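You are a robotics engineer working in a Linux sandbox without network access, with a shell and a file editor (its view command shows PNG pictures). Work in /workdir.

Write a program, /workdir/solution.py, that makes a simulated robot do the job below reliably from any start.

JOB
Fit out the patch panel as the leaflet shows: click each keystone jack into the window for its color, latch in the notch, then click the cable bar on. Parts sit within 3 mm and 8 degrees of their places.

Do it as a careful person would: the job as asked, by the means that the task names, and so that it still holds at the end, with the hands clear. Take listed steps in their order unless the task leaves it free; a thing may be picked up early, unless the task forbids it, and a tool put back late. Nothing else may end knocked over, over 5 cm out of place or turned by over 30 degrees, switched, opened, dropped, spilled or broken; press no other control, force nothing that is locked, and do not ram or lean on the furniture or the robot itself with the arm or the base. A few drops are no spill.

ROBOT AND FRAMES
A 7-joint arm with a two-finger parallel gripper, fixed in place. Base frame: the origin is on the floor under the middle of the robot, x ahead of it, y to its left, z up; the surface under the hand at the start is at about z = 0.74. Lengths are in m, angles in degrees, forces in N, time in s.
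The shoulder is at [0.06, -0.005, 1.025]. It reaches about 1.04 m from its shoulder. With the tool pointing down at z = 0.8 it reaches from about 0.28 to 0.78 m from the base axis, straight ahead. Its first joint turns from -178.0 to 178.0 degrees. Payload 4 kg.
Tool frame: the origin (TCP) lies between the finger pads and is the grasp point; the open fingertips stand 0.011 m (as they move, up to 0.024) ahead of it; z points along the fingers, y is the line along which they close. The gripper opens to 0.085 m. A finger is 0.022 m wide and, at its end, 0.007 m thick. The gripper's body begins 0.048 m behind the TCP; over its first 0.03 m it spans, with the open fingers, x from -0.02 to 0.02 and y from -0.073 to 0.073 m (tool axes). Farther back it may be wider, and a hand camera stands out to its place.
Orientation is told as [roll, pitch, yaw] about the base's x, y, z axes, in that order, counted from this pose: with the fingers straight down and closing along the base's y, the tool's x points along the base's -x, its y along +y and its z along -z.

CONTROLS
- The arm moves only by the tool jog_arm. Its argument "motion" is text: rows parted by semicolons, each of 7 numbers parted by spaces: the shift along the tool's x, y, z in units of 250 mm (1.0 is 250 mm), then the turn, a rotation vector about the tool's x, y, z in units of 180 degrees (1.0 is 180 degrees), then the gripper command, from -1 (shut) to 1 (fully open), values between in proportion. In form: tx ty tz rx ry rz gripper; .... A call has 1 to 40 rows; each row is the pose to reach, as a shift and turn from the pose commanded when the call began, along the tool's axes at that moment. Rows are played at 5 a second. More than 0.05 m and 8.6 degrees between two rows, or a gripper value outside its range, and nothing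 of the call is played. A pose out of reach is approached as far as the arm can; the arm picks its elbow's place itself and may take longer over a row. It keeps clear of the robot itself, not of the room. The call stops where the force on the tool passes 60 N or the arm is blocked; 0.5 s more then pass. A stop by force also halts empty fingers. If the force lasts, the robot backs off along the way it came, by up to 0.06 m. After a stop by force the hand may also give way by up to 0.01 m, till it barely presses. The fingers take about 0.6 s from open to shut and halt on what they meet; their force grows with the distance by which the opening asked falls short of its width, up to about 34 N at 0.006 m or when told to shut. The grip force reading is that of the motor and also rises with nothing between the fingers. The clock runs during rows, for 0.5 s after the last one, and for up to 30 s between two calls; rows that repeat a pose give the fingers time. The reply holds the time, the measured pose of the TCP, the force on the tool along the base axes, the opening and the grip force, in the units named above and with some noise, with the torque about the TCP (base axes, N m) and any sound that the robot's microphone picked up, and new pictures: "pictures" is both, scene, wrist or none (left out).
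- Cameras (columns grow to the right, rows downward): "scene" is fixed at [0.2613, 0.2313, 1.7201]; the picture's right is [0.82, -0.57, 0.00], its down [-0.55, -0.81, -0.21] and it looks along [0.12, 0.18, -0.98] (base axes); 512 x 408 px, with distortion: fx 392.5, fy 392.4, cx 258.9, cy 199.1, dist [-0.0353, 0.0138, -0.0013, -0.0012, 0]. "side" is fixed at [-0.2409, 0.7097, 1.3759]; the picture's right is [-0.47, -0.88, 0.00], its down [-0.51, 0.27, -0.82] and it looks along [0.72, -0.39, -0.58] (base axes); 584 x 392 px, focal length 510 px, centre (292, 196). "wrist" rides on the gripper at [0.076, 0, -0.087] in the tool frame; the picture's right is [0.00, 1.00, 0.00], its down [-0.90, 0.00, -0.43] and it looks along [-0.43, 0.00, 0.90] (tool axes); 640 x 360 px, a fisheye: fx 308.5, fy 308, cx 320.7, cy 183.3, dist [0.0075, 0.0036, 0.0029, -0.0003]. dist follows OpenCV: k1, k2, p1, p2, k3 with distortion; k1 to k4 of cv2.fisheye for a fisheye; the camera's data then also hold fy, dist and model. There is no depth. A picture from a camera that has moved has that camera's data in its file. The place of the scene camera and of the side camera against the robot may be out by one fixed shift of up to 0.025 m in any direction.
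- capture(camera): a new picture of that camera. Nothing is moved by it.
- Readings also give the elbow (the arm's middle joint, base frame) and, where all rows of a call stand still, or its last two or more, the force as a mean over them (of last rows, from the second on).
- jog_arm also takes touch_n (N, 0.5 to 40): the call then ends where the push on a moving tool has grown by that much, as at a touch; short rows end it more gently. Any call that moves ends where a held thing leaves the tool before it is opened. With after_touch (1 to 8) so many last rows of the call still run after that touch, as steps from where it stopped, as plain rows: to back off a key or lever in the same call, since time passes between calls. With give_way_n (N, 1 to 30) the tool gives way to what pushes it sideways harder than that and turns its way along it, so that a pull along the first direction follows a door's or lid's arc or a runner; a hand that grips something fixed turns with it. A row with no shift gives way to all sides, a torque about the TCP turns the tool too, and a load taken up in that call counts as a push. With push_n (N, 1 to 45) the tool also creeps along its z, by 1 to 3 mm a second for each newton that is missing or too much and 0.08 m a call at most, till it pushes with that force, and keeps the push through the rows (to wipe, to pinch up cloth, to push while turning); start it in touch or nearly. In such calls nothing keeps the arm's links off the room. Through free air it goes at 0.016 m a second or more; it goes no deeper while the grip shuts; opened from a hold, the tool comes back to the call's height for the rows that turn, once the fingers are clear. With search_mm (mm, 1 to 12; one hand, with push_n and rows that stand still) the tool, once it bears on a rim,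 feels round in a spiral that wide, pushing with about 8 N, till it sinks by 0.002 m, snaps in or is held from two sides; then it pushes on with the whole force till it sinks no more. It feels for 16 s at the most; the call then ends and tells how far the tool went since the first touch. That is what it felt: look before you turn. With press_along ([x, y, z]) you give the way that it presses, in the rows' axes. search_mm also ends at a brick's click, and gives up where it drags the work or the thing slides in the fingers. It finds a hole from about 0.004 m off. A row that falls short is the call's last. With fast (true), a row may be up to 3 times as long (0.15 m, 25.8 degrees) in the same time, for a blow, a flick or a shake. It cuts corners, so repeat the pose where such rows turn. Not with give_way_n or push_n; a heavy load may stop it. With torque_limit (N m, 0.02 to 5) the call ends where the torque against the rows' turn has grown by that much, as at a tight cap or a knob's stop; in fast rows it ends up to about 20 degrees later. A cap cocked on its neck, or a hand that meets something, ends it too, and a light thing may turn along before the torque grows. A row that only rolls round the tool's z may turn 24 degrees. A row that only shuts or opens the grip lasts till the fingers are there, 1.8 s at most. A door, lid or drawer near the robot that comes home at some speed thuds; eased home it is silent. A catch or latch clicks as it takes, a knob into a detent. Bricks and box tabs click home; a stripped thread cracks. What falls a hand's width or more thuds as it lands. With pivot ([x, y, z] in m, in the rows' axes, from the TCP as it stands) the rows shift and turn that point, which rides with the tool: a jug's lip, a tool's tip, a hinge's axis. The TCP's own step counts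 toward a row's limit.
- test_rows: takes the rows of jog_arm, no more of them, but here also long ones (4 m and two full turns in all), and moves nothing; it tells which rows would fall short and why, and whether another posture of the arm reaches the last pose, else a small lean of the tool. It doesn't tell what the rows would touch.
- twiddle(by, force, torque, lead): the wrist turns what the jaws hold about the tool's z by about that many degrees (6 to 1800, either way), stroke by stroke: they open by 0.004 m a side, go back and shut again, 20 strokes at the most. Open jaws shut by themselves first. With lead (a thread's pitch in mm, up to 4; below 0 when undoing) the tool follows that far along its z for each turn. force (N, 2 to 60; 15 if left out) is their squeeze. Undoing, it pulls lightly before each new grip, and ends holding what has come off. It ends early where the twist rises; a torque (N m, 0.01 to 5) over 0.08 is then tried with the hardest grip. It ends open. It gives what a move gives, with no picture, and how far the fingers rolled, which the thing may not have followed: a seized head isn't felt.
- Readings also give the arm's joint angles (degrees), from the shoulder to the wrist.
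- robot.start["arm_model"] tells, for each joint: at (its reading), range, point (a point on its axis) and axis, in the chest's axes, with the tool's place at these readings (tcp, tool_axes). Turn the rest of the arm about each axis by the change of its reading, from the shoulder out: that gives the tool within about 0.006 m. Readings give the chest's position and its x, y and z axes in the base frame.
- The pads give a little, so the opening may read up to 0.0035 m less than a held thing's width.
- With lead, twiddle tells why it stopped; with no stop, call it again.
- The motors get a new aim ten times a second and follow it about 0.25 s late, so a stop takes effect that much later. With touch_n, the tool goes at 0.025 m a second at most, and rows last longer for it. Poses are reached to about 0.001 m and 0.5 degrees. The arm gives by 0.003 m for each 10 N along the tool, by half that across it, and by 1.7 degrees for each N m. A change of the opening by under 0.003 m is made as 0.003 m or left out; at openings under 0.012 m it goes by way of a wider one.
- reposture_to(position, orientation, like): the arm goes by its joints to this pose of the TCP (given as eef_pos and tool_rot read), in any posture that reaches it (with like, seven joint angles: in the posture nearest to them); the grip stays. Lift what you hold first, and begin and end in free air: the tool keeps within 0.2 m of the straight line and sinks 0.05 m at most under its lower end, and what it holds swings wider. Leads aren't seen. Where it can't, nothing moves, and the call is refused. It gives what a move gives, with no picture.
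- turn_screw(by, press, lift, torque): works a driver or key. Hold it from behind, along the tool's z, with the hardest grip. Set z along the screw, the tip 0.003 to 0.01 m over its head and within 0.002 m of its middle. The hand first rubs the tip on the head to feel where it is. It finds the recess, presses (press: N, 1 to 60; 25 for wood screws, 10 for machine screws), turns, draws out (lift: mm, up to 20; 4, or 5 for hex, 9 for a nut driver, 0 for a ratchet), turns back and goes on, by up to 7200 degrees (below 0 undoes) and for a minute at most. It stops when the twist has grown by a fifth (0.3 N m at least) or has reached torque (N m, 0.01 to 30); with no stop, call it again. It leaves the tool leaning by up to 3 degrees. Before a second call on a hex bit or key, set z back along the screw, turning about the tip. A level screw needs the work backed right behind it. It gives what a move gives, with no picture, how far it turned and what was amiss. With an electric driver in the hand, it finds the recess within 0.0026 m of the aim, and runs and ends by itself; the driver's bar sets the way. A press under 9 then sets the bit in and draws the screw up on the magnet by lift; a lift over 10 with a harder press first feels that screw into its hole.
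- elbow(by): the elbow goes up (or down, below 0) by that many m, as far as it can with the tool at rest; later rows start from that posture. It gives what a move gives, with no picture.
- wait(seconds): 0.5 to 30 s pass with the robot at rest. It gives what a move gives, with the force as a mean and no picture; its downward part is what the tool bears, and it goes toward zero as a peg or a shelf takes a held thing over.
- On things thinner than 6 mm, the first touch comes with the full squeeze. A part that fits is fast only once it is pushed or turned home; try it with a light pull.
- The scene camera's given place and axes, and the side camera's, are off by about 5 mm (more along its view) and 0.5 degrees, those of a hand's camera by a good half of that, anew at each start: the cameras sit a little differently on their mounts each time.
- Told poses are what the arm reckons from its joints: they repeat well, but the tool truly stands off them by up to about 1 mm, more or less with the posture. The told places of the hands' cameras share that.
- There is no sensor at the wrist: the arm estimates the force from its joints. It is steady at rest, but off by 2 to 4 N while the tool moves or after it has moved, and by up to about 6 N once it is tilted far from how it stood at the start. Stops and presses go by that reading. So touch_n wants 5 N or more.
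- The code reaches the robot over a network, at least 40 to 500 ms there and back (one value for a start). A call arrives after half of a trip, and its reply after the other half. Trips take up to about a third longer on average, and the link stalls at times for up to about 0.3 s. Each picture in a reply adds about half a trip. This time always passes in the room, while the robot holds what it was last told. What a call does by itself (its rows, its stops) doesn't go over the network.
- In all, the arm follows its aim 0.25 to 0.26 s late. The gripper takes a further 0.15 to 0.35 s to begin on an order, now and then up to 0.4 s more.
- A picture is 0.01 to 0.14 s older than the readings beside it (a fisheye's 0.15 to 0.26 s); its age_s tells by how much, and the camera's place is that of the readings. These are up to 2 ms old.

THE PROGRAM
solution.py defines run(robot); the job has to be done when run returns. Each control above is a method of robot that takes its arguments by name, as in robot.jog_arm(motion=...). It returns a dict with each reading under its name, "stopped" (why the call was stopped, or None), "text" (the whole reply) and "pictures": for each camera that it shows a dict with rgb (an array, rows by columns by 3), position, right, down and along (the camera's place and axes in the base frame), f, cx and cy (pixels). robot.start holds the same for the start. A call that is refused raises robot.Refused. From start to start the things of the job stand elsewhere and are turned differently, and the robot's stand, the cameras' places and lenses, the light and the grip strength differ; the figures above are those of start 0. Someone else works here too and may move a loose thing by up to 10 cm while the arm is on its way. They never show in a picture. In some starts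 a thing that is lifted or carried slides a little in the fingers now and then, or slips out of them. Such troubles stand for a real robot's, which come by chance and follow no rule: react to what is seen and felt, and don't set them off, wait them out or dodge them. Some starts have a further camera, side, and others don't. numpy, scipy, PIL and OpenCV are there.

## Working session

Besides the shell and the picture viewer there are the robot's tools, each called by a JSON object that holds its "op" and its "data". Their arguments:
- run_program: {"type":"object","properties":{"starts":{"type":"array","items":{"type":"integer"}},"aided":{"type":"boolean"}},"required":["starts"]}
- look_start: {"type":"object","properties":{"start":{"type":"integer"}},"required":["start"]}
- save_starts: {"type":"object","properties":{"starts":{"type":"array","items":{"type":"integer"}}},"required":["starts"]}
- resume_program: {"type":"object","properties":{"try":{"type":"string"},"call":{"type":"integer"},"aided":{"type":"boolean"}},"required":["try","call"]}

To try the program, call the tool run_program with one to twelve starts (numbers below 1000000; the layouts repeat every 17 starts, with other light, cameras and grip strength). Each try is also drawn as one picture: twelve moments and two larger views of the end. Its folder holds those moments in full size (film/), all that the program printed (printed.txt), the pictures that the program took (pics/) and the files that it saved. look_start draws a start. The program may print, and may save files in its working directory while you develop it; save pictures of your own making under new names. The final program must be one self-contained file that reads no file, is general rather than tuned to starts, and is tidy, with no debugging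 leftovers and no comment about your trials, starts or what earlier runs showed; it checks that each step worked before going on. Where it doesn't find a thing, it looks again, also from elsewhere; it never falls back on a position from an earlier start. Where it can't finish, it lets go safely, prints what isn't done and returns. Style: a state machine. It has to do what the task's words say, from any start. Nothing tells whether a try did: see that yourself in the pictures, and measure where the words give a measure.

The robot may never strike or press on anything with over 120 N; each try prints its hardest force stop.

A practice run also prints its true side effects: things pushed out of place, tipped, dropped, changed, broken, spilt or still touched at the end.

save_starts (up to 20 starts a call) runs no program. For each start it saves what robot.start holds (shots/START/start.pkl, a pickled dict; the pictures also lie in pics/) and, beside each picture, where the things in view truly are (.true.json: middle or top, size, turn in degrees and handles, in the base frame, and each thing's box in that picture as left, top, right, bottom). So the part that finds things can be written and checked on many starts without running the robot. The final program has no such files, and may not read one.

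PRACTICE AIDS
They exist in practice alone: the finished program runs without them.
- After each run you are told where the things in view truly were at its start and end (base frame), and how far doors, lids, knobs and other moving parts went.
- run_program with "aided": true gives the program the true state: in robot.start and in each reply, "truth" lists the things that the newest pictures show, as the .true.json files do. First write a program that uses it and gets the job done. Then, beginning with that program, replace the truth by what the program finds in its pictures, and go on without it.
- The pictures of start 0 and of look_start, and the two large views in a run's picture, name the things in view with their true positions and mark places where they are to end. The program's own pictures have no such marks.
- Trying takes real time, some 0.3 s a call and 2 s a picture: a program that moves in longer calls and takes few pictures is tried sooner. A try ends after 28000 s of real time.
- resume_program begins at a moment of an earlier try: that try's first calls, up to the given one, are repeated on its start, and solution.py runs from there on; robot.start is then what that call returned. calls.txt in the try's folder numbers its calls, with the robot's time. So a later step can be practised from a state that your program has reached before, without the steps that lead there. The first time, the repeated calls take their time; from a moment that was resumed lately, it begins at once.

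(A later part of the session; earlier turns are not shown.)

```bash
cd /workdir/dev && cat s5_bench.py s6_plan.py
```

```text
# ---------------------------------------------------------------------------------------------
# Room to move
# ---------------------------------------------------------------------------------------------

# The hand may come this much closer to what it works on top of than to things beside it.
FLOOR_SLACK = 2.5 * MM
BALL = unit(surface_points(boxes_mm((-1, 1, -1, 1, -1, 1)), 0.4 * MM)) * (18 * MM, 18 * MM, 13 * MM)


@functools.lru_cache(maxsize=None)
def skin(name):
    return surface_points(shape_of(name), 5 * MM)


@functools.lru_cache(maxsize=None)
def skin_of_panel():
    points = surface_points(PANEL, 5 * MM)
    return points[points[:, 2] > -MM]


@functools.lru_cache(maxsize=None)
def hand_outline(opening_mm):
    """The hand's boxes, its body's grown for safety, and their corners."""
    boxes = np.concatenate([finger_boxes(opening_mm), grown(HAND_BODY, 4 * MM)])
    return boxes, surface_points(boxes, 1.0)


def hides(name, part, eye, points, margin):
    """Which points a part at that pose hides from `eye`, or nearly so."""
    local = apply(inverse(part), points)
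    return blocked(grown(shape_of(name), margin), local, apply(inverse(part), eye) - local)


class Bench:
    """What is known of the work place, and how much room it leaves to the hand."""

    def __init__(self, panel):
        self.panel = panel
        self.chroma = None
        self.leaflet = None
        self.loose = {}
        self.glimpsed = {}
        self.seated = []
        rim = surface_points(boxes_mm((-300, 300, -140, 110, -11, -11)), 6 * MM)
        rim = rim[box_distance(BOARD, rim * (1, 1, 0) + EZ * BOARD[0, :, 2].mean()) > -MM]
        self.fixed = np.concatenate([rim, skin_of_panel()]) - EZ * FLOOR_SLACK

    @property
    def parts(self):
        return self.loose | {name: self.seat(name) for name in self.seated}

    def seat(self, name):
        """The pose in which a part belongs."""
        return self.panel if name == BAR else self.panel @ pose((WINDOW_X[COLOURS.index(name)], 0, -JACK_SEAT_DEPTH))

    def local(self, points):
        return apply(inverse(self.panel), points)

    def floor(self, points):
        """The height of the seated jacks, the panel, the board or the table under points."""
        flat, height = self.local(points)[..., :2], TABLE_TOP
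        for low, high in (BOARD[0], PANEL[0]):
            height = np.where(((flat > low[:2]) & (flat < high[:2])).all(-1), high[2], height)
        windows = [number for number, name in enumerate(COLOURS) if name in self.seated]
        taken = np.isin(np.floor(flat[..., 0] / PITCH + 4), windows) & (np.abs(flat[..., 1]) < 8.5 * MM)
        return self.panel[2, 3] + np.where(taken, JACK[:, 1, 2].max() - JACK_SEAT_DEPTH, height)

    def height(self, points):
        """How far the lowest of the points is above its floor."""
        return (points[..., 2] - self.floor(points)).min(-1)

    def rested(self, name, part):
        return shifted(part, -EZ * self.height(apply(part, skin(name))))

    def place_of(self, name):
        return apply(self.loose[name], own_middle(name)) if name in self.loose else self.glimpsed.get(name)

    def points_of(self, name):
        """Points on a part; a jack that was only glimpsed counts as a ball round its place."""
        parts = self.parts
        if name in parts:
            return apply(parts[name], skin(name))
        return self.glimpsed[name] + BALL if name in self.glimpsed else np.zeros((0, 3))

    def loose_points(self, without=None):
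        return np.concatenate([self.points_of(name) for name in COLOURS + (BAR,) if name != without])

    def on_leaflet(self, points):
        if self.leaflet is None:
            return np.zeros(points.shape[:-1], bool)
        local = apply(inverse(self.leaflet), points)
        return (np.abs(local[..., 0]) < LEAFLET_WIDTH / 2 + 0.06) & (local[..., 1] > -0.009)

    def obstacles(self, without=None):
        """Points on all that the hand might hit. Until the leaflet is found, all room behind the board counts as taken."""
        foot, half = self.leaflet, LEAFLET_WIDTH / 2 + 0.03
        if foot is None:
            foot, half = self.panel @ pose((0, BOARD[0, 1, 1] + 0.04, TABLE_TOP)), 0.5
        x, z = np.meshgrid(np.arange(-half, half, 0.015), np.arange(0, 0.29, 0.013))
        wall = np.stack([x, 0.5 * z - 0.008, z], -1).reshape(-1, 3)
        return np.concatenate([apply(self.panel, self.fixed), apply(foot, wall), self.loose_points(without)])

    def room(self, tools, opening, without=None, held=None):
        """The least gap of the hand at the tool poses, and of the part `without` if held in it at that pose."""
        boxes, corners = hand_outline(round(opening / MM))
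        if held is not None:
            corners = np.concatenate([corners, apply(held, skin(without))])
        points, least = self.obstacles(without), 0.1
        for tool in tools:
            outer = apply(tool, corners)
            least = min(least, self.height(outer) + FLOOR_SLACK)
            near = points[points[:, 2] > outer[:, 2].min() - 0.03]
            near = apply(inverse(tool), near)
            near = near[(np.abs(near[:, :2]) < 0.15).all(1)]
            if len(near):
                least = min(least, box_distance(boxes, near).min())
                if held is not None:
                    least = min(least, box_distance(shape_of(without), apply(inverse(held), near)).min())
        return least

    def hidden(self, eye, points, without=None, margin=1.5 * MM):
        """Which points other parts hide from `eye`, or nearly so."""
        covered = np.zeros(len(points), bool)
        for name, part in self.parts.items():
            if name != without:
                covered |= hides(name, part, eye, points, margin)
        return covered

    def route(self, start, goal, opening, last_joint, name=None, held=None):
        """A way from start to goal, raised as far as it takes to pass over everything."""
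        for lift in (0, 0.015, 0.04, 0.07, 0.11, 0.16):
            level = min(start[2, 3], goal[2, 3]) + lift
            up, over = (shifted(end, EZ * max(level - end[2, 3], 0)) for end in (start, goal))
            across = [within_reach(tool) for tool in [up] + sweep(up, over, last_joint)]
            if self.room(across, opening, name, held) > (12 * MM if lift else 20 * MM):
                break
        return straight(start, across[0]) + across[1:] + straight(across[-1], goal)

    def viewpoints(self, tool, eye, target, distance, count, slant, opening=FULL_OPENING, without=None):
        """Tool poses from which the hand's camera sees the target from different sides, in a handy order."""
        tools = np.array([turn(EZ, bearing) @ turn(EY, lean) @ turn(EZ, twist - bearing) @ TOOL_DOWN
                          for lean, bearings in ((0, 1), (14, 8), (28, 8))
                          for bearing in np.arange(bearings) * 45 for twist in range(0, 360, 20)])
        sight = (tools @ eye)[:, :3, 2]
        tools[:, :3, 3] = target - sight * distance - (tools @ eye)[:, :3, 3]
        cost = 2 * strain(tools) + np.abs(angle_between(sight, -EZ) - slant) / 40
        cost += np.abs(posture(tools)[3] - posture(tool)[3]) / 500
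        chosen, apart = [], np.ones((2, len(tools)))
        nearest = np.linalg.norm(self.loose_points(without) - target, axis=1).min(initial=1)
        margin = np.clip(nearest / 2 - 4 * MM, 0, 10 * MM)
        while len(chosen) < count and np.isfinite(cost).any():
            best = np.argmin(cost - 1.6 * apart[0] - 0.5 * apart[1])
            cost[best] = np.inf
            covered = without and self.hidden((tools[best] @ eye)[:3, 3], target[None], without, margin)[0]
            if not covered and self.room(tools[best][None], opening) > 12 * MM:
                chosen.append(tools[best])
                apart = np.minimum(apart, [angle_between(sight, sight[best]) / 55, turn_between(tools[best], tools) / 90])
        chosen.sort(key=lambda view: posture(view)[3])
        nearer_first = not chosen or abs(posture(chosen[0])[3] - posture(tool)[3]) < abs(posture(chosen[-1])[3] - posture(tool)[3])
        return chosen if nearer_first else chosen[::-1]


# ---------------------------------------------------------------------------------------------
# Choosing the grip and where to take a part
# ---------------------------------------------------------------------------------------------

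# hold: the tool's pose in the part's frame; width: what the fingers close on; use: what the grip is good for.
Grip = collections.namedtuple("Grip", "hold width use cost")
# action: seat, roll or move; start, goal: the part's poses when it is taken and let go; way: the tool's poses in a roll.
Step = collections.namedtuple("Step", "action grip start goal way", defaults=[None])

FINGER_PLAY = 11 * MM
APPROACH = 45 * MM
CLEARANCE, TIGHT_CLEARANCE = 2.5 * MM, 0.8 * MM
MOST_TILT, MOST_STRAIN, DETOUR = 63, 1.7, 1.3
JACK_RESTS = [np.eye(4), turn(EY, 90), turn(EY, -90), turn(EX, 90), turn(EX, -104)]
BAR_RESTS = [np.eye(4), turn(EX, LYING_ROLL)]
FOOT_EDGE = pose((0, -LEG_RADIUS, 0))


def grip_pair(tip_mm, backward, closing, width_mm, use, cost=0.0):
    """Both grips with the fingertips at a point, the hand `backward` from there, closing along a line."""
    z = -np.asarray(backward)
    return [Grip(pose(np.multiply(tip_mm, MM) - z * TIP, np.column_stack([np.cross(y, z), y, z])),
                 width_mm * MM, use, cost) for y in (closing, -closing)]


def leaning(start, toward, degrees):
    return start * np.cos(np.radians(degrees)) + toward * np.sin(np.radians(degrees))


def clears_floor(grip):
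    """Whether the hand stays above the floor with the part standing in this grip."""
    return apply(grip.hold, hand_outline(round((grip.width + FINGER_PLAY) / MM))[1])[:, 2].min() > MM


@functools.lru_cache(maxsize=None)
def grips_of(is_bar):
    """The grips on a jack, which keep the pads off its latch, or on the bar, whose y points up while it lies."""
    grips = []
    if is_bar:
        for x, lean in ((0, 0), (-20, 0), (20, 0), (0, -18), (0, 18), (0, -32), (0, 32)):
            cost = abs(x) / 50 + abs(lean) / 100
            grips += grip_pair((x, 0, 33), leaning(EZ, EX, lean), EY, 11.6, "move" if cost else "seat", cost)
            for askew in (0, -10, 10):
                back = leaning(leaning(EY, EZ, askew), EX, lean)
                grips += grip_pair((x, 0, 39.5) - 6 * back, back, leaning(EZ, -EY, askew), 12, "move", cost + abs(askew) / 25)
        for x in (-PIN_X / MM, PIN_X / MM):
            grips += filter(clears_floor, grip_pair((x, -2, 13), leaning(EZ, EY, 61), EX, 14.8, "roll"))
        return grips
    grips += grip_pair((0, -0.7, 17.7), EZ, EY, 17.3, "seat")
    grips += grip_pair((0, -0.7, 15), EZ, EX, 16.4, "move", 0.1)
    for side in (-1, 1):
        for lean, x, z in ((35, 0.2, 19.8), (45, 0.9, 20.4), (55, 1.7, 20.7), (70, -2, 28), (90, -5, 28.5),
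                           (110, -2.5, 31.2), (128, 0.3, 34)):
            back = leaning(EZ, side * EX, lean)
            grips += grip_pair((side * x, -0.7, z), back, EY, 17.3, "stand", min(abs(lean - 45) / 60, 0.3))
        for lean in (20, 35, 45, 54, 61, 75, 90, 105, 120, 135):
            back = leaning(EZ, side * EY, lean)
            grips += grip_pair((0, -0.7, 15) - back, back, EX, 16.4, "stand", min(abs(lean - 45) / 60, 0.2))
    grips = [grip if clears_floor(grip) else grip._replace(use="move") for grip in grips]
    for angle in range(0, 360, 15):
        back = leaning(EX, EY, angle)
        grips += grip_pair((0, -0.7, 14.1) - 1.5 * back, back, EZ, 28.3, "move", 0.15)
    return grips


def tilt(tools):
    return angle_between(tools[..., :3, 2], -EZ)


def is_upright(part):
    return angle_between(part[:3, 2], EZ) < 15


def levelled(part):
    """The pose with the part's x made level and its z upright."""
    return pose(part[:3, 3]) @ turn(EZ, np.degrees(np.arctan2(part[1, 0], part[0, 0])))


def squared(name, part):
    """The pose to plan with: a part that stands is plumb, and a lying bar is rolled about its rail till it lies flat."""
    if name != BAR and not is_upright(part):
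        return part
    middle = pose(own_middle(name))
    part = part @ turn(EZ, 180) if name == BAR and part[2, 1] < -0.5 else part
    rest = BAR_RESTS[0] if is_upright(part) else BAR_RESTS[1]
    return levelled(part @ middle) @ rest @ inverse(middle)


def backed_off(tool, length=APPROACH):
    return tool @ pose((0, 0, -length))


class Planner:
    """Finds the next step for a part: into its seat if it stands, else toward standing on a free spot."""

    def __init__(self, bench, arm, name):
        self.bench, self.arm, self.name = bench, arm, name
        self.pick_clearance = CLEARANCE
        self.part, self.grips = squared(name, bench.loose[name]), grips_of(name == BAR)
        self.others = cKDTree(np.concatenate([bench.loose_points(name), apply(bench.panel, skin_of_panel())])[:, :2])

    def next_step(self, only_aside, attempt):
        """Try with the usual room for the fingers, then with less, then with a rough grip; None if something is in the way."""
        rests = BAR_RESTS if self.name == BAR else JACK_RESTS
        for self.pick_clearance in (CLEARANCE, TIGHT_CLEARANCE):
            picks = self.picks(self.part, ["seat", "stand", "move"])
            step = None if only_aside else self.direct_step(self.part)
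            step = step or self.moving_step(picks, rests, only_aside)
            if step:
                return step
        if self.moving_step(picks, rests, only_aside=True):
            return None
        self.part = self.bench.loose[self.name]
        return self.moving_step(self.rough_picks(attempt), [pose(rotation=self.part[:3, :3])], only_aside=True)

    def free(self, tool, grip, clearance=CLEARANCE):
        """Whether the open fingers can come to a tool pose and leave it."""
        way = [backed_off(tool, length) for length in np.linspace(0, APPROACH, 4)]
        return self.bench.room(way, grip.width + FINGER_PLAY, self.name) > clearance

    def picks(self, part, uses):
        """The grips that can be taken on the part at a pose, each as much shallower as the floor asks."""
        found = []
        for grip in self.grips:
            tool = part @ grip.hold
            if grip.use in uses and tilt(tool) < MOST_TILT and abs(tool[2, 1]) < 0.6 and strain(tool) < MOST_STRAIN:
                pads = surface_points(finger_boxes(round((grip.width + FINGER_PLAY / 2) / MM))[:2], 4 * MM)
                back = max(1.4 * MM - self.bench.height(apply(tool, pads)), 0) / -tool[2, 2]
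                grip = grip._replace(hold=backed_off(grip.hold, back), cost=grip.cost + strain(tool) + back / (20 * MM))
                most_back = (7 if self.name == BAR or grip.width > 25 * MM else 3.5) * MM
                if back < most_back and self.free(part @ grip.hold, grip, self.pick_clearance):
                    found.append(grip)
        return found

    def rough_picks(self, attempt):
        """A few grips from straight above on whatever sticks up of the part; they vary from one attempt to the next."""
        middle, axes = apply(self.part, own_middle(self.name)), self.part[:3, :3]
        points = apply(self.part, surface_points(shape_of(self.name), 2 * MM))
        points = points[np.linalg.norm(points - middle, axis=1) < 0.02]
        flattest = axes[:, 0 if self.name == BAR else np.abs(axes[2]).argmin()]
        heading, random, grips = np.degrees(np.arctan2(flattest[1], flattest[0])), np.random.default_rng(attempt), []
        for yaw, depth, offset in itertools.product(range(0, 360, 180 if self.name == BAR else 15), (11, 8, 5), (0, -6, 6)):
            tool = pose((*middle[:2], points[:, 2].max() - depth * MM + TIP)) @ turn(EZ, heading + yaw) @ TOOL_DOWN
            between = apply(inverse(tool), points[points[:, 2] > tool[2, 3] - TIP])
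            tool = tool @ pose((between.min(0) + between.max(0)) * (0.5, 0.5, 0) + EX * offset * MM)
            askew = 1 - np.abs(tool[:3, 1] @ axes).max()
            cost = strain(tool) + 4 * askew + 4 / depth + abs(offset) / 30 + 0.3 * random.random()
            if strain(tool) < MOST_STRAIN:
                grips.append(Grip(inverse(self.part) @ tool, np.ptp(between[:, 1]), "rough", cost))
        grips.sort(key=lambda grip: grip.cost)
        return list(itertools.islice((grip for grip in grips if self.free(self.part @ grip.hold, grip, TIGHT_CLEARANCE)), 4))

    def reachable(self, step):
        pick, end = step.start @ step.grip.hold, step.goal @ step.grip.hold
        way = sweep(self.arm.tool, backed_off(pick), self.arm.last_joint) + straight(backed_off(pick), pick)
        way += step.way or sweep(shifted(pick, 0.03 * EZ), shifted(end, 0.03 * EZ))
        return self.arm.can_play(way + [end, backed_off(end)])

    def level(self, parts):
        """Whether the floor is of one height under and round a part at these poses; for the bar also where it is to stand."""
        around = boxes_mm((-121, 121, -2, 2, -22, 47)) if self.name == BAR else boxes_mm((-22, 22, -22, 22, -8, 36))
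        return np.ptp(self.bench.floor(apply(parts, surface_points(around, 0.08))), axis=-1) < MM

    def gap(self, part):
        return self.others.query(apply(part, skin(self.name)[::3])[:, :2])[0].min()

    def direct_step(self, part, clearance=CLEARANCE):
        """A step that seats the standing part, or that rolls the lying bar onto its feet."""
        steps = []
        if is_upright(part):
            for grip, half_turn in itertools.product(self.picks(part, ["seat"]), (0, 180) if self.name == BAR else (0,)):
                goal = self.bench.seat(self.name) @ turn(EZ, half_turn)
                spin = abs(posture(part @ grip.hold)[3] - posture(goal @ grip.hold)[3])
                steps.append((grip.cost + strain(goal @ grip.hold) + spin / 400, Step("seat", grip, part, goal)))
        elif self.name == BAR and self.level(part):
            goal = self.bench.rested(BAR, levelled(part @ FOOT_EDGE) @ inverse(FOOT_EDGE))
            rolling = np.array(straight(part @ FOOT_EDGE, goal @ FOOT_EDGE, degrees=5)) @ inverse(FOOT_EDGE)
            for grip in self.picks(part, ["roll"]):
                way = rolling @ grip.hold
                if self.gap(goal) > 4 * clearance and self.bench.room(way[::3], grip.width, BAR) > clearance:
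                    steps.append((strain(way).max(), Step("roll", grip, part, goal, list(way))))
        for cost, step in sorted(steps, key=lambda item: item[0]):
            if cost < MOST_STRAIN and self.free(step.goal @ step.grip.hold, step.grip, clearance):
                if part is not self.part or self.reachable(step):
                    return step
        return None

    def spots(self, rest):
        """Poses in which the part could rest that way on a free spot of the board."""
        rest = rest @ pose(-shape_of(self.name).mean((0, 1)))
        rest = shifted(rest, EZ * (BOARD_TOP - apply(rest, skin(self.name))[:, 2].min()))
        places = [pose((x, y, 0)) for x in np.arange(-0.27, 0.271, 0.03) for y in np.arange(-0.115, 0.09, 0.025)]
        spins = np.array([turn(EZ, angle) @ rest for angle in range(0, 360, 15)])
        goals = (self.bench.panel @ np.array(places)[:, None] @ spins).reshape(-1, 4, 4)
        goals = goals[self.level(goals)]
        gaps = self.others.query(apply(goals, surface_points(shape_of(self.name)[:3], 0.04))[..., :2])[0].min(1)
        return goals[gaps > 0.018], gaps[gaps > 0.018]

    def outlook(self, goals):
        """How awkward the step after this one would be from each of the goals."""
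        costs, upright = [np.full(len(goals), 10.0)], is_upright(goals[0])
        for grip in self.grips:
            if grip.use == "seat" and upright:
                tools, seat = goals @ grip.hold, self.bench.seat(self.name) @ grip.hold
                costs.append(strain(tools) + strain(seat) + np.abs(posture(tools)[3] - posture(seat)[3]) / 400)
            elif grip.use == "stand" and not upright and tilt(goals[0] @ grip.hold) < 47:
                costs.append(DETOUR + grip.cost + strain(goals @ grip.hold))
            elif grip.use == "roll" and not upright:
                rolled = [goals @ FOOT_EDGE @ turn(EX, -angle) @ inverse(FOOT_EDGE) @ grip.hold for angle in (0, 50, LYING_ROLL)]
                costs.append(strain(np.array(rolled)).max(0))
        return np.min(costs, axis=0)

    def can_go_on(self, goal):
        if self.name == BAR or is_upright(goal):
            return self.direct_step(goal, CLEARANCE + MM) is not None
        return bool(self.picks(goal, ["stand"]))

    def moving_step(self, picks, rests, only_aside):
        """The best step that takes the part to a free spot; unless it only goes aside, one from which it can go on."""
        options = []
        for rest in rests:
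            grips = [grip for grip in picks if tilt(rest @ grip.hold) < MOST_TILT and abs((rest @ grip.hold)[2, 1]) < 0.24]
            goals, gaps = self.spots(rest) if grips else ([], [])
            if len(goals):
                cost = self.outlook(goals) + ramp(gaps, 0.045, 0.018) / 4
                cost += 2 * ((distance(goals, self.part) < 0.04) & (turn_between(self.part, goals) < 35))
                cost += (distance(goals, self.part) + distance(goals, self.bench.seat(self.name))) / 2
                for grip in grips:
                    tools = goals @ grip.hold
                    total = cost + grip.cost + strain(tools) + turn_between(self.part @ grip.hold, tools) / 800
                    options += [(total[i], grip, goals[i]) for i in np.argsort(total)[:60] if strain(tools[i]) < 1]
        refusals = collections.Counter()
        for _, grip, goal in sorted(options, key=lambda option: option[0])[:400]:
            if refusals[id(grip)] < 3 and self.free(goal @ grip.hold, grip) and (only_aside or self.can_go_on(goal)):
                step = Step("move", grip, self.part, goal)
                if self.reachable(step):
                    return step
                refusals[id(grip)] += 1
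        return None
```

```bash
cd /workdir/dev && head -c 29000 s7_job.py
```

```text
# ---------------------------------------------------------------------------------------------
# The job
# ---------------------------------------------------------------------------------------------

ORDER = COLOURS + (BAR,)
TOUCH_FORCE = 6
PRESS_FORCES = (15, 25, 35, 45)
HOVER = 9 * MM
MOST_VISITS = 45


class Setback(Exception):
    """A move ended short, or a part is not as the step needs it."""


class Job:
    """A state machine: each state is a method that returns the next one, or None at the end."""

    def __init__(self, robot):
        self.robot, self.arm = robot, Arm(robot)
        self.eye = inverse(self.arm.tool) @ View(robot.start["pictures"]["wrist"]).told
        self.mount = np.eye(4)
        self.bench = None
        self.wanted = None    # the part whose turn it is
        self.name = None      # the part being handled: the wanted one, or one that is in its way
        self.step = None
        self.held = None      # its pose in the tool frame while it is in the fingers
        self.leads = {}       # for each jack, the places where it may be
        self.misses = [np.zeros(3)]  # how far from the aim the windows were felt to be, along the tool's axes
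        self.inspected = False
        self.skipped = []
        self.visits = collections.Counter()

    def run(self):
        state = self.find_panel
        while state:
            try:
                state = state()
            except (Setback, self.robot.Refused) as trouble:
                print(f"{self.name or 'panel'}: {trouble}")
                state = self.recover if self.count("setback") < MOST_VISITS else self.finish

    # ----- helpers

    def count(self, event, name=None):
        self.visits[event, name] += 1
        return self.visits[event, name]

    def require(self, condition, complaint=None):
        if not condition:
            raise Setback(complaint or self.arm.stopped or "the arm fell short")

    def snap(self):
        picture = self.robot.capture(camera="wrist")["pictures"]["wrist"]
        return View(picture, self.mount, self.arm.tool, self.arm.opening)

    def go(self, goal):
        name = None if self.held is None else self.name
        way = self.bench.route(self.arm.tool, goal, self.arm.opening, self.arm.last_joint, name, self.held)
        return self.arm.play(way + [goal])

    def look(self, target, reach, count, slant, name=None):
        """Pictures of a point from several sides."""
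        views = []
        for tool in self.bench.viewpoints(self.arm.tool, self.eye, target, reach, count, slant, self.arm.opening, name):
            self.go(tool)
            views.append(self.snap())
        return views

    def look_at_panel(self, xs, reach, count, slant):
        return [view for x in xs for view in self.look(apply(self.bench.panel, (x, 0, 0)), reach, count, slant)]

    def refit_panel(self, views, free_mount=False):
        """Fit the panel anew and keep the result if the views bear it out."""
        bench, held = self.bench, None if self.held is None else self.arm.tool @ self.held
        if not views:
            return False

        def hidden(view, points):
            eye = view.camera[:3, 3]
            covered = bench.hidden(eye, points)
            return covered if held is None else covered | hides(self.name, held, eye, points, 2 * MM)

        reaches = (8, 6, 4, 2.5, 2) if free_mount else (6, 4, 2.5, 2)
        panel, mount, agreement = fit_panel(views, bench.panel, free_mount, free_mount, hidden, reaches)
        if agreement > 0.55:
            bench.panel, self.mount = panel, mount
        return agreement > 0.55

    def follow(self, view, part, normal):
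        """The pose of the part, which should be close to the given one, or None if the view doesn't show it there."""
        evidence = Evidence(self.name, [view], self.bench, apply(part, own_middle(self.name)))
        found = evidence.follow(part, normal)[1]
        return found if evidence.confirms(found, expected=True) and turn_between(part, found) < 12 else None

    def second_opinion(self, check, part):
        """When a check by one picture fails, the step is done over; if it fails again, the picture is just too poor."""
        return None if self.count(check, self.name) % 2 else part

    def nearer_seat(self, part):
        """The seat of the part in hand; the bar fits both ways round."""
        seat = self.bench.seat(self.name)
        return seat @ turn(EZ, 180) if self.name == BAR and turn_between(seat, part) > 90 else seat

    def has_part(self):
        return self.held is not None and self.arm.opening > 5 * MM

    def has_latched(self):
        """Whether more latches have taken than the seated parts account for."""
        return self.arm.latched > len(self.bench.seated)

    def presses(self, name):
        """How often a part was pressed with the fingertips since the last pop."""
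        return self.visits["press", (name, self.arm.pops)]

    def suspects(self):
        """While a latch is missing, the seated jacks that are still worth pressing."""
        short = self.arm.latched < len(self.bench.seated)
        return [name for name in self.bench.seated if short and self.presses(name) < 2]

    def release(self, width):
        self.arm.unload()
        self.arm.grip(width + FINGER_PLAY)
        self.held = None
        self.arm.move(backed_off(self.arm.tool), step=0.012)

    def lose_track(self, name, place=None):
        """Stop trusting a part's pose; a jack will be looked for at its last place first."""
        place = self.bench.place_of(name) if place is None else place
        self.bench.loose.pop(name, None)
        if name != BAR and place is not None:
            self.bench.glimpsed[name] = place
            self.leads[name] = [place]

    def press(self):
        """Push along the tool, harder by stages, till there is a click."""
        clicks = self.arm.clicks
        for force in PRESS_FORCES:
            self.arm.hold_still(5, push_n=force)
            if self.arm.clicks > clicks:
                break

    # ----- states: getting the lie of the land

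    def find_panel(self):
        attempt = self.count("find")
        if attempt > 8:
            return self.finish
        if attempt == 1:
            views = [View(picture) for camera, picture in self.robot.start["pictures"].items() if camera != "wrist"]
        else:
            self.arm.grip(FULL_OPENING)
            self.arm.lift(max(1.05 - self.arm.tool[2, 3], 0))
            lookout = turn(EZ, (0, 45, -45, 90, -90, 20, 135)[attempt - 2]) @ pose((0.42, 0, 1.05)) @ TOOL_DOWN
            self.arm.play(sweep(self.arm.tool, lookout, self.arm.last_joint))
            views = [self.snap(), View(self.robot.capture(camera="scene")["pictures"]["scene"])]
        rough = next((board for board in map(find_board, views) if board is not None), None)
        if rough is None:
            return self.find_panel
        self.bench = self.bench or Bench(rough)
        self.bench.panel = rough
        views = self.look_at_panel([0], 0.33, 1, 5)
        panel = find_panel(views[0], rough) if views else None
        if panel is None:
            return self.find_panel
        self.bench.panel = fit_panel(views, panel, free_height=True)[0]
        views += self.look_at_panel((-0.22, 0.22), 0.33, 1, 5) + self.look_at_panel((0.06, -0.06), 0.21, 3, 30)
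        if not self.refit_panel(views, free_mount=True):
            return self.find_panel
        self.bench.chroma = board_chroma(views, self.bench.panel)
        self.bench.leaflet = None
        self.bench.leaflet = spot_leaflet(views, self.bench)
        self.take_stock(views)
        return self.choose_part

    def take_stock(self, views, leads=1):
        """Note where the views show the parts that are still loose, with so many leads for each jack."""
        bench = self.bench
        if BAR not in bench.seated:
            bench.loose.pop(BAR, None)
            evidence = Evidence(BAR, views, bench, bench.panel[:3, 3])
            score, bar = fit_bar(evidence, spot_bar(views, bench), bench)
            if score > -0.05:
                bench.loose[BAR] = bar
        for name, places in spot_jacks(views, bench, [name for name in COLOURS if name not in bench.seated]).items():
            self.leads[name] = places[:leads]
            known = bench.place_of(name)
            if places and (known is None or np.linalg.norm(known - places[0]) > 0.02):
                bench.loose.pop(name, None)
                bench.glimpsed[name] = places[0]

    def survey(self):
        """Look over the whole table again, each time from other places."""
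        attempt = self.count("survey", self.wanted)
        if attempt > 6:
            return self.skip_part
        self.arm.grip(FULL_OPENING)
        reach, slant, y = ((0.33, 5, 0), (0.26, 22, 0.08), (0.26, 22, -0.08))[(attempt - 1) % 3]
        views = [view for x in (-0.25, 0, 0.25)
                 for view in self.look(apply(self.bench.panel, (x, y, 0)), reach, 2, slant)]
        self.take_stock(views, leads=attempt)
        return self.locate

    def choose_part(self):
        left = [name for name in ORDER if name not in self.bench.seated + self.skipped]
        if left == [BAR] and self.skipped or not left:
            return self.finish
        if (self.suspects() or left == [BAR] and not self.inspected) and self.count("inspect") < 25:
            return self.inspect
        self.wanted = self.name = left[0]
        return self.locate

    def locate(self):
        """Find the pose of the part from close by."""
        bench, name = self.bench, self.name
        if self.count("visit", self.wanted) > MOST_VISITS:
            return self.skip_part
        if name == BAR:
            return self.locate_bar
        if name in bench.loose:
            self.lose_track(name)
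        if not self.leads.get(name):
            return self.survey
        place = bench.glimpsed[name] = self.leads[name].pop(0)
        self.arm.grip(FULL_OPENING)
        views = self.look(place, 0.165, 3, 35, name)
        if not views:
            return self.locate
        spots = spot_jacks(views, bench, [other for other in COLOURS if other not in bench.seated])
        near = [at for at in spots[name] if np.hypot(*(at - place)[:2]) < 0.04]
        if not any(self.recognise(views, name, at) for at in near[:2] + [place]):
            return self.locate
        for other, places in spots.items():
            for at in places[:2] if other != name else []:
                known = other in bench.loose and np.linalg.norm(bench.place_of(other) - at) < 0.012
                if np.linalg.norm(at - bench.place_of(name)) < 0.075 and (known or self.recognise(views, other, at)):
                    break
        return self.plan

    def recognise(self, views, name, place):
        evidence = Evidence(name, views, self.bench, place)
        jack = fit_jack(evidence, place, self.bench)[1]
        found = evidence.confirms(jack) and evidence.colour(jack) == name
        if found:
            self.bench.loose[name] = jack
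        return found

    def locate_bar(self):
        bench = self.bench
        if BAR not in bench.loose:
            return self.survey
        self.arm.grip(FULL_OPENING)
        rough = bench.loose[BAR]
        views = [view for x in (-0.08, 0.08) for view in self.look(apply(rough, (x, 0, 0.022)), 0.2, 2, 25, BAR)]
        evidence = Evidence(BAR, views, bench, bench.place_of(BAR))
        bar = fit_bar(evidence, [rough], bench)[1] if views else rough
        if not evidence.confirms(bar):
            return self.survey
        bench.loose[BAR] = bar
        return self.plan

    # ----- states: handling a part

    def plan(self):
        bench = self.bench
        if self.count("visit", self.wanted) > MOST_VISITS:
            return self.skip_part
        offset = inverse(self.nearer_seat(bench.loose[self.name])) @ bench.loose[self.name]
        in_window = np.hypot(*offset[:2, 3]) < 5 * MM and turn_between(np.eye(4), offset) < 25
        if in_window and (offset[2, 3] < 1.5 * MM or self.has_latched() or self.count("proud", self.name) % 3):
            return self.press_home
        self.step = Planner(bench, self.arm, self.name).next_step(self.name != self.wanted, self.visits["visit", self.wanted])
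        if self.step:
            return self.approach
        if self.name != self.wanted and self.wanted not in bench.loose:
            return self.choose_part
        # No room: make some by moving one of the parts nearest to this one or to its seat.
        ends = np.concatenate([apply(part, skin(self.wanted)) for part in (bench.loose[self.wanted], bench.seat(self.wanted))])
        gaps = {name: cKDTree(ends).query(bench.points_of(name))[0].min() + 0.02 * self.visits["aside", name]
                for name in ORDER if name not in bench.seated + [self.wanted] and bench.place_of(name) is not None}
        if not gaps or min(gaps.values()) > 0.09:
            self.name = self.wanted
            return self.survey
        self.name = min(gaps, key=gaps.get)
        self.count("aside", self.name)
        return self.locate

    def approach(self):
        """Bring the open fingers up to the part, and see that it is still where it was."""
        step, name = self.step, self.name
        known = self.bench.loose[name]
        self.arm.grip(step.grip.width + FINGER_PLAY)
        self.require(self.go(backed_off(step.start @ step.grip.hold)))
        found = self.follow(self.snap(), known, EZ)
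        found = self.second_opinion("on the table", known) if found is None else found
        if found is None:
            return self.locate
        self.bench.loose[name] = found
        if name != BAR or is_upright(known):
            self.step = step._replace(start=found @ inverse(known) @ step.start)
        return self.pick

    def pick(self):
        step, arm = self.step, self.arm
        tool = step.start @ step.grip.hold
        self.require(arm.move(backed_off(tool, 16 * MM), step=0.012))
        arrived = arm.move(tool, step=5 * MM, touch_n=TOUCH_FORCE + 2)
        self.require(arrived or distance(arm.tool, tool) < 2 * MM, "the fingers met something on the way in")
        arm.grip(0)
        least, most = (6 * MM, FULL_OPENING) if step.grip.use == "rough" else step.grip.width + np.array([-3.5, 1.8]) * MM
        if not least < arm.opening < most:
            width = arm.opening
            self.release(max(step.grip.width, width))
            raise Setback(f"the fingers closed to {width / MM:.1f} mm")
        shift = (inverse(arm.tool) @ step.start)[:3, 3] - inverse(step.grip.hold)[:3, 3]
        self.held = shifted(inverse(step.grip.hold), shift * (1, 0, 1))
        del self.bench.loose[self.name]
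        self.bench.glimpsed.pop(self.name, None)
        return self.roll if step.action == "roll" else self.carry

    def carry(self):
        step = self.step
        height = HOVER + (entry_height(self.name) if step.action == "seat" else 3 * MM)
        self.require(self.arm.move(within_reach(shifted(self.arm.tool, 0.015 * EZ)), step=0.008))
        self.require(self.go(shifted(step.goal @ inverse(self.held), EZ * height)))
        self.require(self.has_part(), "it slipped out of the fingers")
        return self.line_up if step.action == "seat" else self.set_down

    def roll(self):
        """Tip the bar up onto its feet by one leg."""
        way = [shifted(tool, EZ * min(0.3 * i, 2) * MM) for i, tool in enumerate(self.step.way)]
        self.require(self.arm.play(way + way[-1:]))
        return self.set_down

    def set_down(self):
        arm, name = self.arm, self.name
        gap = self.bench.height(apply(arm.tool @ self.held, skin(name)))
        arm.lift(-gap - 2.5 * MM, step=4 * MM, touch_n=5)
        self.require(self.has_part(), "it slipped out of the fingers")
        self.bench.loose[name] = self.bench.rested(name, arm.tool @ self.held)
        self.release(self.step.grip.width)
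        if name != self.wanted:
            self.lose_track(name) if name != BAR else None
            return self.choose_part
        stood_up = name != BAR and self.step.grip.use != "rough" and is_upright(self.bench.loose[name])
        return self.plan if stood_up else self.locate

    def line_up(self):
        """Measure the panel and the part in the fingers, and bring the one over the other."""
        arm, name = self.arm, self.name
        view = self.snap()
        self.require(self.refit_panel([view]), "the panel is not where it was")
        expected = arm.tool @ self.held
        found = self.follow(view, expected, arm.tool[:3, 1])
        found = self.second_opinion("in the fingers", expected) if found is None else found
        self.require(found is not None, "it has shifted in the fingers")
        slide = apply(found, own_middle(name)) - apply(expected, own_middle(name))
        self.held = inverse(arm.tool) @ shifted(expected, slide * np.interp(np.linalg.norm(slide), (2 * MM, 4 * MM), (0.25, 1)))
        return self.enter

    def enter(self):
        """Lower the part into its window or over its pins, feeling round for them if it lands on the rim."""
        arm, name, entry, clicks = self.arm, self.name, entry_height(self.name), self.arm.clicks
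        seat = self.nearer_seat(arm.tool @ self.held)
        aim = seat @ inverse(self.held)
        home = aim @ pose(np.median(self.misses, axis=0))
        above = shifted(home, EZ * (entry + 6 * MM))
        way = straight(arm.tool, above, step=4 * MM) + [above] + straight(above, shifted(home, -EZ * MM), step=4 * MM)
        arm.play(way, touch_n=TOUCH_FORCE)
        landing = arm.tool[2, 3]
        if arm.clicks == clicks and landing - home[2, 3] > entry / 2:
            arm.hold_still(5, push_n=8, search_mm=3 if self.visits["miss", name] else 2)
        self.require(self.has_part(), "it slipped out of the fingers")
        if arm.clicks == clicks and arm.tool[2, 3] - home[2, 3] > entry / 2 and landing - arm.tool[2, 3] < entry / 2:
            self.require(self.count("miss", name) % 3, "it doesn't go in")
            arm.move(shifted(home, EZ * (entry + HOVER)), step=0.008)
            return self.line_up
        if arm.clicks == clicks:
            self.press()
        clicked = arm.clicks > clicks
        if clicked:
            self.misses.append((inverse(aim) @ arm.tool)[:3, 3] * (1, 1, 0))
        self.bench.loose[name] = seat
        self.release(self.step.grip.width)
        return self.check_seat if clicked else self.press_home

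    def press_home(self):
        """Press on top of the part with the shut fingertips: on a jack's teeth, or over each leg of the bar."""
        arm, name = self.arm, self.name
        seat, top = self.bench.seat(name), shape_of(name)[:, 1, 2].max()
        self.count("press", (name, arm.pops))
        arm.grip(0)
        for x in (-PIN_X + 8 * MM, PIN_X - 8 * MM) if name == BAR else (0,):
            tools = [seat @ pose((x, 0, top + TIP)) @ turn(EZ, half_turn) @ TOOL_DOWN for half_turn in (0, 180)]
            tool = min(tools, key=lambda tool: strain(tool) + turn_between(arm.tool, tool) / 400)
            self.require(self.go(shifted(tool, EZ * 0.022)))
            arm.move(shifted(tool, -EZ * 4 * MM), step=4 * MM, touch_n=TOUCH_FORCE)
            self.press()
            arm.unload()
            arm.lift(APPROACH, step=0.012)
        arm.grip(0.03)
        return self.check_seat

    def check_seat(self):
        bench, name = self.bench, self.name
        seat = bench.seat(name)
        found = self.follow(self.snap(), seat, EZ)
        self.require(self.has_latched() or found is not None and distance(found, seat) < 2.5 * MM, "it isn't in its seat")
        del bench.loose[name]
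        bench.seated.append(name)
        return self.choose_part

    def inspect(self):
        """When a latch is missing, and before the bar goes over them: see that each jack sits square in its window."""
        bench = self.bench
        self.arm.grip(FULL_OPENING)
        views = self.look_at_panel((-0.05, 0.05), 0.19, 2, 20)
        if not self.refit_panel(views):
            return self.find_panel
        doubts, suspects = {}, self.suspects()
        for name in bench.seated:
            seat = bench.seat(name)
            evidence = Evidence(name, views, bench, seat[:3, 3])
            square, aslant = (np.mean(evidence.agreement(fit) or [1])
                              for _, fit in (evidence.follow(seat, EZ), fit_in_window(evidence, seat)))
            gone = max(square, aslant) < 0.1
            if gone and name in suspects:
                bench.seated.remove(name)
                self.lose_track(name, apply(seat, JACK_MIDDLE))
                return self.choose_part
            if name in suspects or (gone or aslant - square > 0.16) and not self.presses(name):
                doubts[name] = aslant - square - 0.1 * self.presses(name)
        if not doubts:
            self.inspected = len(bench.seated) == len(COLOURS)
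            return self.choose_part
        self.wanted = self.name = max(doubts, key=doubts.get)
        bench.seated.remove(self.name)
        bench.loose[self.name] = bench.seat(self.name)
        return self.press_home

    # ----- states: when something goes wrong, and the end

    def recover(self):
        """Put down what is in the fingers, get clear, and look for the part afresh."""
        arm = self.arm
        if self.has_part() and self.has_latched():
            self.release(self.step.grip.width)
        if self.has_part():
            self.step = self.step._replace(action="move", goal=self.step.start)
            if self.count("put back", self.name) % 3:
                return self.carry
            return self.set_down
        if self.held is not None:
            below = (arm.tool @ self.held)[:3, 3]
            self.held = None
            self.lose_track(self.name, np.r_[below[:2], self.bench.floor(below) + 0.008])
        arm.lift(0.05, step=0.012)
        return self.locate if self.name else self.find_panel

    def skip_part(self):
        self.skipped.append(self.wanted)
        return self.choose_part

    def finish(self):
        arm = self.arm
        try:
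            if self.has_part():
                arm.lift(-self.bench.height(apply(arm.tool @ self.held, skin(self.name))), step=4 * MM, touch_n=5)
                self.release(self.step.grip.width)
            arm.lift(max(0.92 - arm.tool[2, 3], 0))
            arm.grip(FULL_OPENING)
        except self.robot.Refused as refusal:
            print(f"could not move clear: {refusal}")
        missing = [name for name in ORDER if not self.bench or name not in self.bench.seated]
        if missing:
            print("Not done: " + ", ".join(missing))
        elif arm.latched < len(ORDER):
            print(f"All parts are in their places, but only {arm.latched} of {len(ORDER)} were heard to latch.")
        else:
            print("All eight jacks and the cable bar are clicked in.")


def run(robot):
    Job(robot).run()
```

```bash
cd /workdir/dev && cat /tmp/mc.py; echo ------; cat /tmp/tp.py; echo ------; cat x_drop.py; echo -----; cat ed.py; cat mk.sh; cat dbg.py
```

```text
exec(open('/tmp/tp.py').read().split('def one')[0])
def sample_pose(b,name,rng):
    faces=[np.eye(4),turn(EX,180),turn(EY,90),turn(EY,-90),turn(EX,90),turn(EX,-104)]
    while True:
        k=rng.integers(6); lean=rng.random()<.3
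        R=turn(EZ,rng.uniform(0,360))@(turn(unit(np.r_[rng.normal(size=2),0]),rng.uniform(10,45)) if lean else np.eye(4))@faces[k]
        at=np.array([WINDOW_X[COLOURS.index(name)]+rng.uniform(-.06,.03),rng.uniform(-.055,.055),0])
        T=b.panel@pose(at)@R@pose(-JACK_MIDDLE); T=b.rested(name,T); P=apply(T,skin(name)); h=P[:,2]-b.floor(P)
        sup=P[h<1.2*MM][:,:2]; c=apply(T,JACK_MIDDLE)[:2]
        if len(sup)<2: continue
        hull=cv2.convexHull(np.float32(sup*1e3))
        if cv2.pointPolygonTest(hull,tuple(map(float,c*1e3)),True)<(-1.5 if lean else 0): continue
        return T,k,lean
def one(i):
    rng=np.random.default_rng(i); k=i%17
    b=Bench(BS[k]['panel']); b.chroma=BS[k]['chroma']; b.leaflet=BS[k]['leaflet']; b.loose=dict(BS[k]['loose'])
    j=rng.integers(8); n=COLOURS[j]
    for m in COLOURS[:j]: del b.loose[m]; b.seated.append(m)
    del b.loose[n]
    while True:
        T,f,lean=sample_pose(b,n,rng)
        if cKDTree(b.loose_points()).query(apply(T,skin(n)))[0].min()>2*MM: break
    b.loose[n]=T; r=[]; t=time.time()
    for s in range(5):
        p=Planner(b,FA(),n); st=p.next_step(False,0)
        if st is None: r.append('NONE(%d)'%len(p.picks(p.part,['seat','stand','move']))); break
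        r.append(st.grip.use[:2]+('t' if p.pick_clearance<2*MM and st.grip.use!='rough' else '')); b.loose[n]=st.goal
        if st.action=='seat' or st.grip.use=='rough' and lean: break
    return i,k,n,f,lean,np.round(b.local(apply(T,JACK_MIDDLE))*1e3),' '.join(r),round(time.time()-t)
if __name__=='__main__':
    R=Pool(2).map(one,range(int(sys.argv[1])),4)
    print(collections.Counter(r[6] for r in R).most_common(),max(r[7] for r in R))
    for r in R:
        if 'NONE' in r[6] or r[6].count(' ')>3: print(*r)
------
exec(open('/workdir/dev/off.py').read())
from multiprocessing import Pool
cv2.setNumThreads(1)
BS=pickle.load(open('/workdir/dev/benches.pkl','rb'))
class FA:
    tool=pose((.4,.2,1))@TOOL_DOWN; last_joint=0
    def can_play(s,p): return True
def one(k):
    b=Bench(BS[k]['panel']); b.chroma=BS[k]['chroma']; b.leaflet=BS[k]['leaflet']; b.loose=dict(BS[k]['loose']); o=[]; t0=time.time(); tm=0
    B=b.loose[BAR]
    if B[2,1]<0: b.loose[BAR]=B@turn(EZ,180)
    for n in COLOURS+(BAR,):
        r=[]
        for i in range(5):
            t=time.time(); p=Planner(b,FA(),n); st=p.next_step(False,0); tm=max(tm,time.time()-t)
            if st is None: r.append('NONE(%d)'%len(p.picks(p.part,['seat','stand','move']))); break
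            pk=st.start@st.grip.hold; e=st.goal@st.grip.hold
            r.append('%s%d/%d(%.1f,%.1f)'%(st.grip.use[:2],tilt(pk),tilt(e),strain(pk),strain(e)))
            if n==BAR: r.append(str(np.round(b.local(st.goal[:3,3])[:2]*1e3)))
            b.loose[n]=st.goal
            if distance(st.goal,b.seat(n))<1e-4: break
        del b.loose[n]; b.seated.append(n)
        if n==BAR or len(r)!=2 or 'NONE' in ''.join(r) or max(strain(pk),strain(e))>.6: o.append(n[:3]+':'+' '.join(r))
        elif float(r[0].split('(')[1].split(',')[0])>.7: o.append(n[:3]+':'+' '.join(r))
    return '%d %.0fs max %.1f '%(k,time.time()-t0,tm)+' | '.join(o)
if __name__=='__main__':
    for r in Pool(2).imap(one,range(17)): print(r,flush=True)
------

MOST_VISITS=60
_carry=Job.carry; _rng=None
DROPS={'blue':0,'orange':1,'green':1,'white':4,'red':2,'yellow':1,'purple':2,'pink':2,BAR:3}
def carry(self):
    global _rng
    if _rng is None: _rng=np.random.default_rng(int(abs(self.robot.start['eef_pos'][0])*1e4)+int(self.robot.start['pictures']['wrist']['rgb'].sum())%1000+SEED)
    rng=_rng; arm,b,name=self.arm,self.bench,self.name
    if name!=self.wanted or self.visits['drop',name]>=DROPS[name] or (self.step.action!='seat' and rng.random()<.75): return _carry(self)
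    self.count('drop',name)
    arm.move(within_reach(shifted(arm.tool,.015*EZ)),step=.008)
    part=self.step.goal.copy(); mid=apply(part,own_middle(name))
    at=(rng.uniform(-60,60),rng.uniform(-40,40),0) if name==BAR else (WINDOW_X[COLOURS.index(name)]/MM+rng.uniform(-55,20),rng.normal()*10,0)
    to=apply(b.panel,np.array(at)*MM); part=pose(to)@turn(EZ,rng.normal()*12)@pose(-mid)@part
    pts=apply(part,skin(name)); top=b.panel[2,3]+(0.0203 if name==BAR or at[0]<WINDOW_X[COLOURS.index(name)]/MM-6 else 0)
    part=shifted(part,EZ*(top-pts[:,2].min()+rng.uniform(8,30)*MM))
    self.go(part@inverse(self.held)); arm.grip(self.step.grip.width+.008); arm.grip(0)
    r=self.robot._r.jog_arm(motion='0 0 0 0 0 0 -1',pictures='wrist')
    t=[t for t in r.get('truth',[]) if t['name'].startswith(name)]
    log('DROP',name,self.step.action,np.round(at),'->',(b.local(np.array(t[0]['centre']))*1e3,t[0].get('tilt')) if t else None)
    raise Setback('dropped on purpose')
Job.carry=carry
SEED=0
-----
def ed(f,*pairs):
    p='/workdir/dev/'+f; s=open(p).read()
    for a,b in zip(pairs[::2],pairs[1::2]):
        assert s.count(a)==1,(f,s.count(a),a[:70])
        s=s.replace(a,b)
    open(p,'w').write(s)
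def between(f,a,b,new):
    p='/workdir/dev/'+f; s=open(p).read(); i=s.index(a); j=s.index(b,i) if b else len(s)
    open(p,'w').write(s[:i]+new+s[j:])
#!/bin/bash
# mk.sh parts... -> solution.py
cd /workdir/dev; cat "$@" > ../solution.py; python -c "import ast;ast.parse(open('/workdir/solution.py').read())"


# ======== development only ========
import pickle as _pickle, time as _time
PRESEATED=(); SKIP_INSPECT=False
np.set_printoptions(precision=2, suppress=True, linewidth=200)
class Recorder:
    def __init__(s, robot):
        s._r=robot; s.start=robot.start; s.Refused=robot.Refused; s.n=0; s.last=robot.start; s.tag=''; s.job=None
    def __getattr__(s,k):
        f=getattr(s._r,k)
        def g(**kw):
            r=f(**kw); s.n+=1
            if k=='capture':
                d=dict(r); d['arm']={a:b for a,b in s.last.items() if a!='pictures'}; d['tag']=s.tag
                j=s.job; d['state']=dict(bench=j.bench and dict(j.bench.__dict__,loose=dict(j.bench.loose),seated=list(j.bench.seated)),mount=j.mount,clicks=j.arm.clicks,pops=j.arm.pops,held=j.held,name=j.name,step=j.step and tuple(j.step._replace(grip=tuple(j.step.grip))))
                _pickle.dump(d,open('c%04d.pkl'%s.n,'wb'))
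            elif k=='test_rows':
                if 'short by' in r['text']: log('   [%d] test:'%s.n,r['text'][:150].replace('\n',' '))
            else:
                s.last=r; o={a:b for a,b in kw.items() if a!='motion'}
                h=[l for l in r['text'].split('\n') if l.startswith('heard') or 'went since' in l or 'of reach' in l]
                if r['stopped'] or h or o:
                    j=s.job; p=np.array(r['eef_pos']); p=j.bench.local(p)*1e3 if j.bench else p
                    log('   [%d]'%s.n,o,p,'F',r.get('mean force',r['ft_force']),'w',r['gripper_width'],(r['stopped'] or '')[:60],h)
            return r
        return g
_log=open('log.txt','w')
def log(*a): print(*a,file=_log,flush=True)
def _rel(a,b,m=np.zeros(3)): return '%s mm %s deg'%(apply(inverse(a)@b,m)*1e3-m*1e3,np.degrees(rotation_vector(inverse(a)@b)))
def _wrap(cls,name,after):
    f=getattr(cls,name)
    def g(self,*a,**k):
        r=f(self,*a,**k); after(self,r,*a,**k); return r
    g.__name__=name; setattr(cls,name,g)
_wrap(Evidence,'confirms',lambda s,r,p,**k: log('      confirms',s.name,np.array(s.agreement(p))))
_wrap(Evidence,'follow',lambda s,r,p,n: log('      follow',s.name,_rel(p,r[1],own_middle(s.name))))
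_fw=fit_in_window
def fit_in_window(e,seat):
    r=_fw(e,seat); log('      window',e.name,_rel(seat,r[1]),np.array(e.agreement(r[1])),np.array(e.agreement(seat))); return r
_fp=fit_panel
def fit_panel(views,panel,*a,**k):
    r=_fp(views,panel,*a,**k); log('      panel',_rel(panel,r[0]),'agree %.2f'%r[2]); return r
def run(robot):
    rec=Recorder(robot)
    if 'eef_pos' not in robot.start or 'scene' not in robot.start.get('pictures',{}):
        robot.jog_arm(motion='0 0 -.1 0 0 0 1;0 0 -.2 0 0 0 1;0 0 -.3 0 0 0 1')
        rec.start=rec.last=robot.jog_arm(motion='0 0 0 0 0 0 1',pictures='both')
    job=Job(rec); rec.job=job
    if PRESEATED:
        _i=Bench.__init__
        def init(s,p): _i(s,p); s.seated=list(PRESEATED)
        Bench.__init__=init; job.inspected=SKIP_INSPECT
    drive(job,rec)
def drive(job,rec,first=None):
    t0=_time.process_time()
    for nm in 'find_panel survey choose_part locate locate_bar plan approach pick carry roll set_down line_up enter check_seat press_home inspect recover skip_part finish'.split():
        def mk(nm):
            f=getattr(job,nm)
            def g():
                rec.tag=nm; log('%s %s  call %d clock %.0f cpu %.0f'%(nm,job.name,rec.n,rec.last['clock'],_time.process_time()-t0))
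                try: r=f()
                except Setback as e: log('  SETBACK',e); raise
                if nm=='plan' and job.step:
                    s=job.step; a,b=s.start@s.grip.hold,s.goal@s.grip.hold
                    log('      step',s.action,s.grip.use,'w %.0f tilt %.0f/%.0f strain %.1f/%.1f'%(s.grip.width*1e3,tilt(a),tilt(b),strain(a),strain(b)),job.bench.local(s.start[:3,3])*1e3,'->',job.bench.local(s.goal[:3,3])*1e3)
                if nm=='pick': log('      width %.1f'%(job.arm.opening*1e3),_rel(inverse(job.step.grip.hold),job.held))
                return r
            return g
        setattr(job,nm,mk(nm))
    if first:
        fp=job.find_panel
        def once(): job.find_panel=fp; return getattr(job,first)
        job.find_panel=once
    job.run()
    print('calls',rec.n,'clock',rec.last['clock'],'cpu %.0f'%(_time.process_time()-t0))
```

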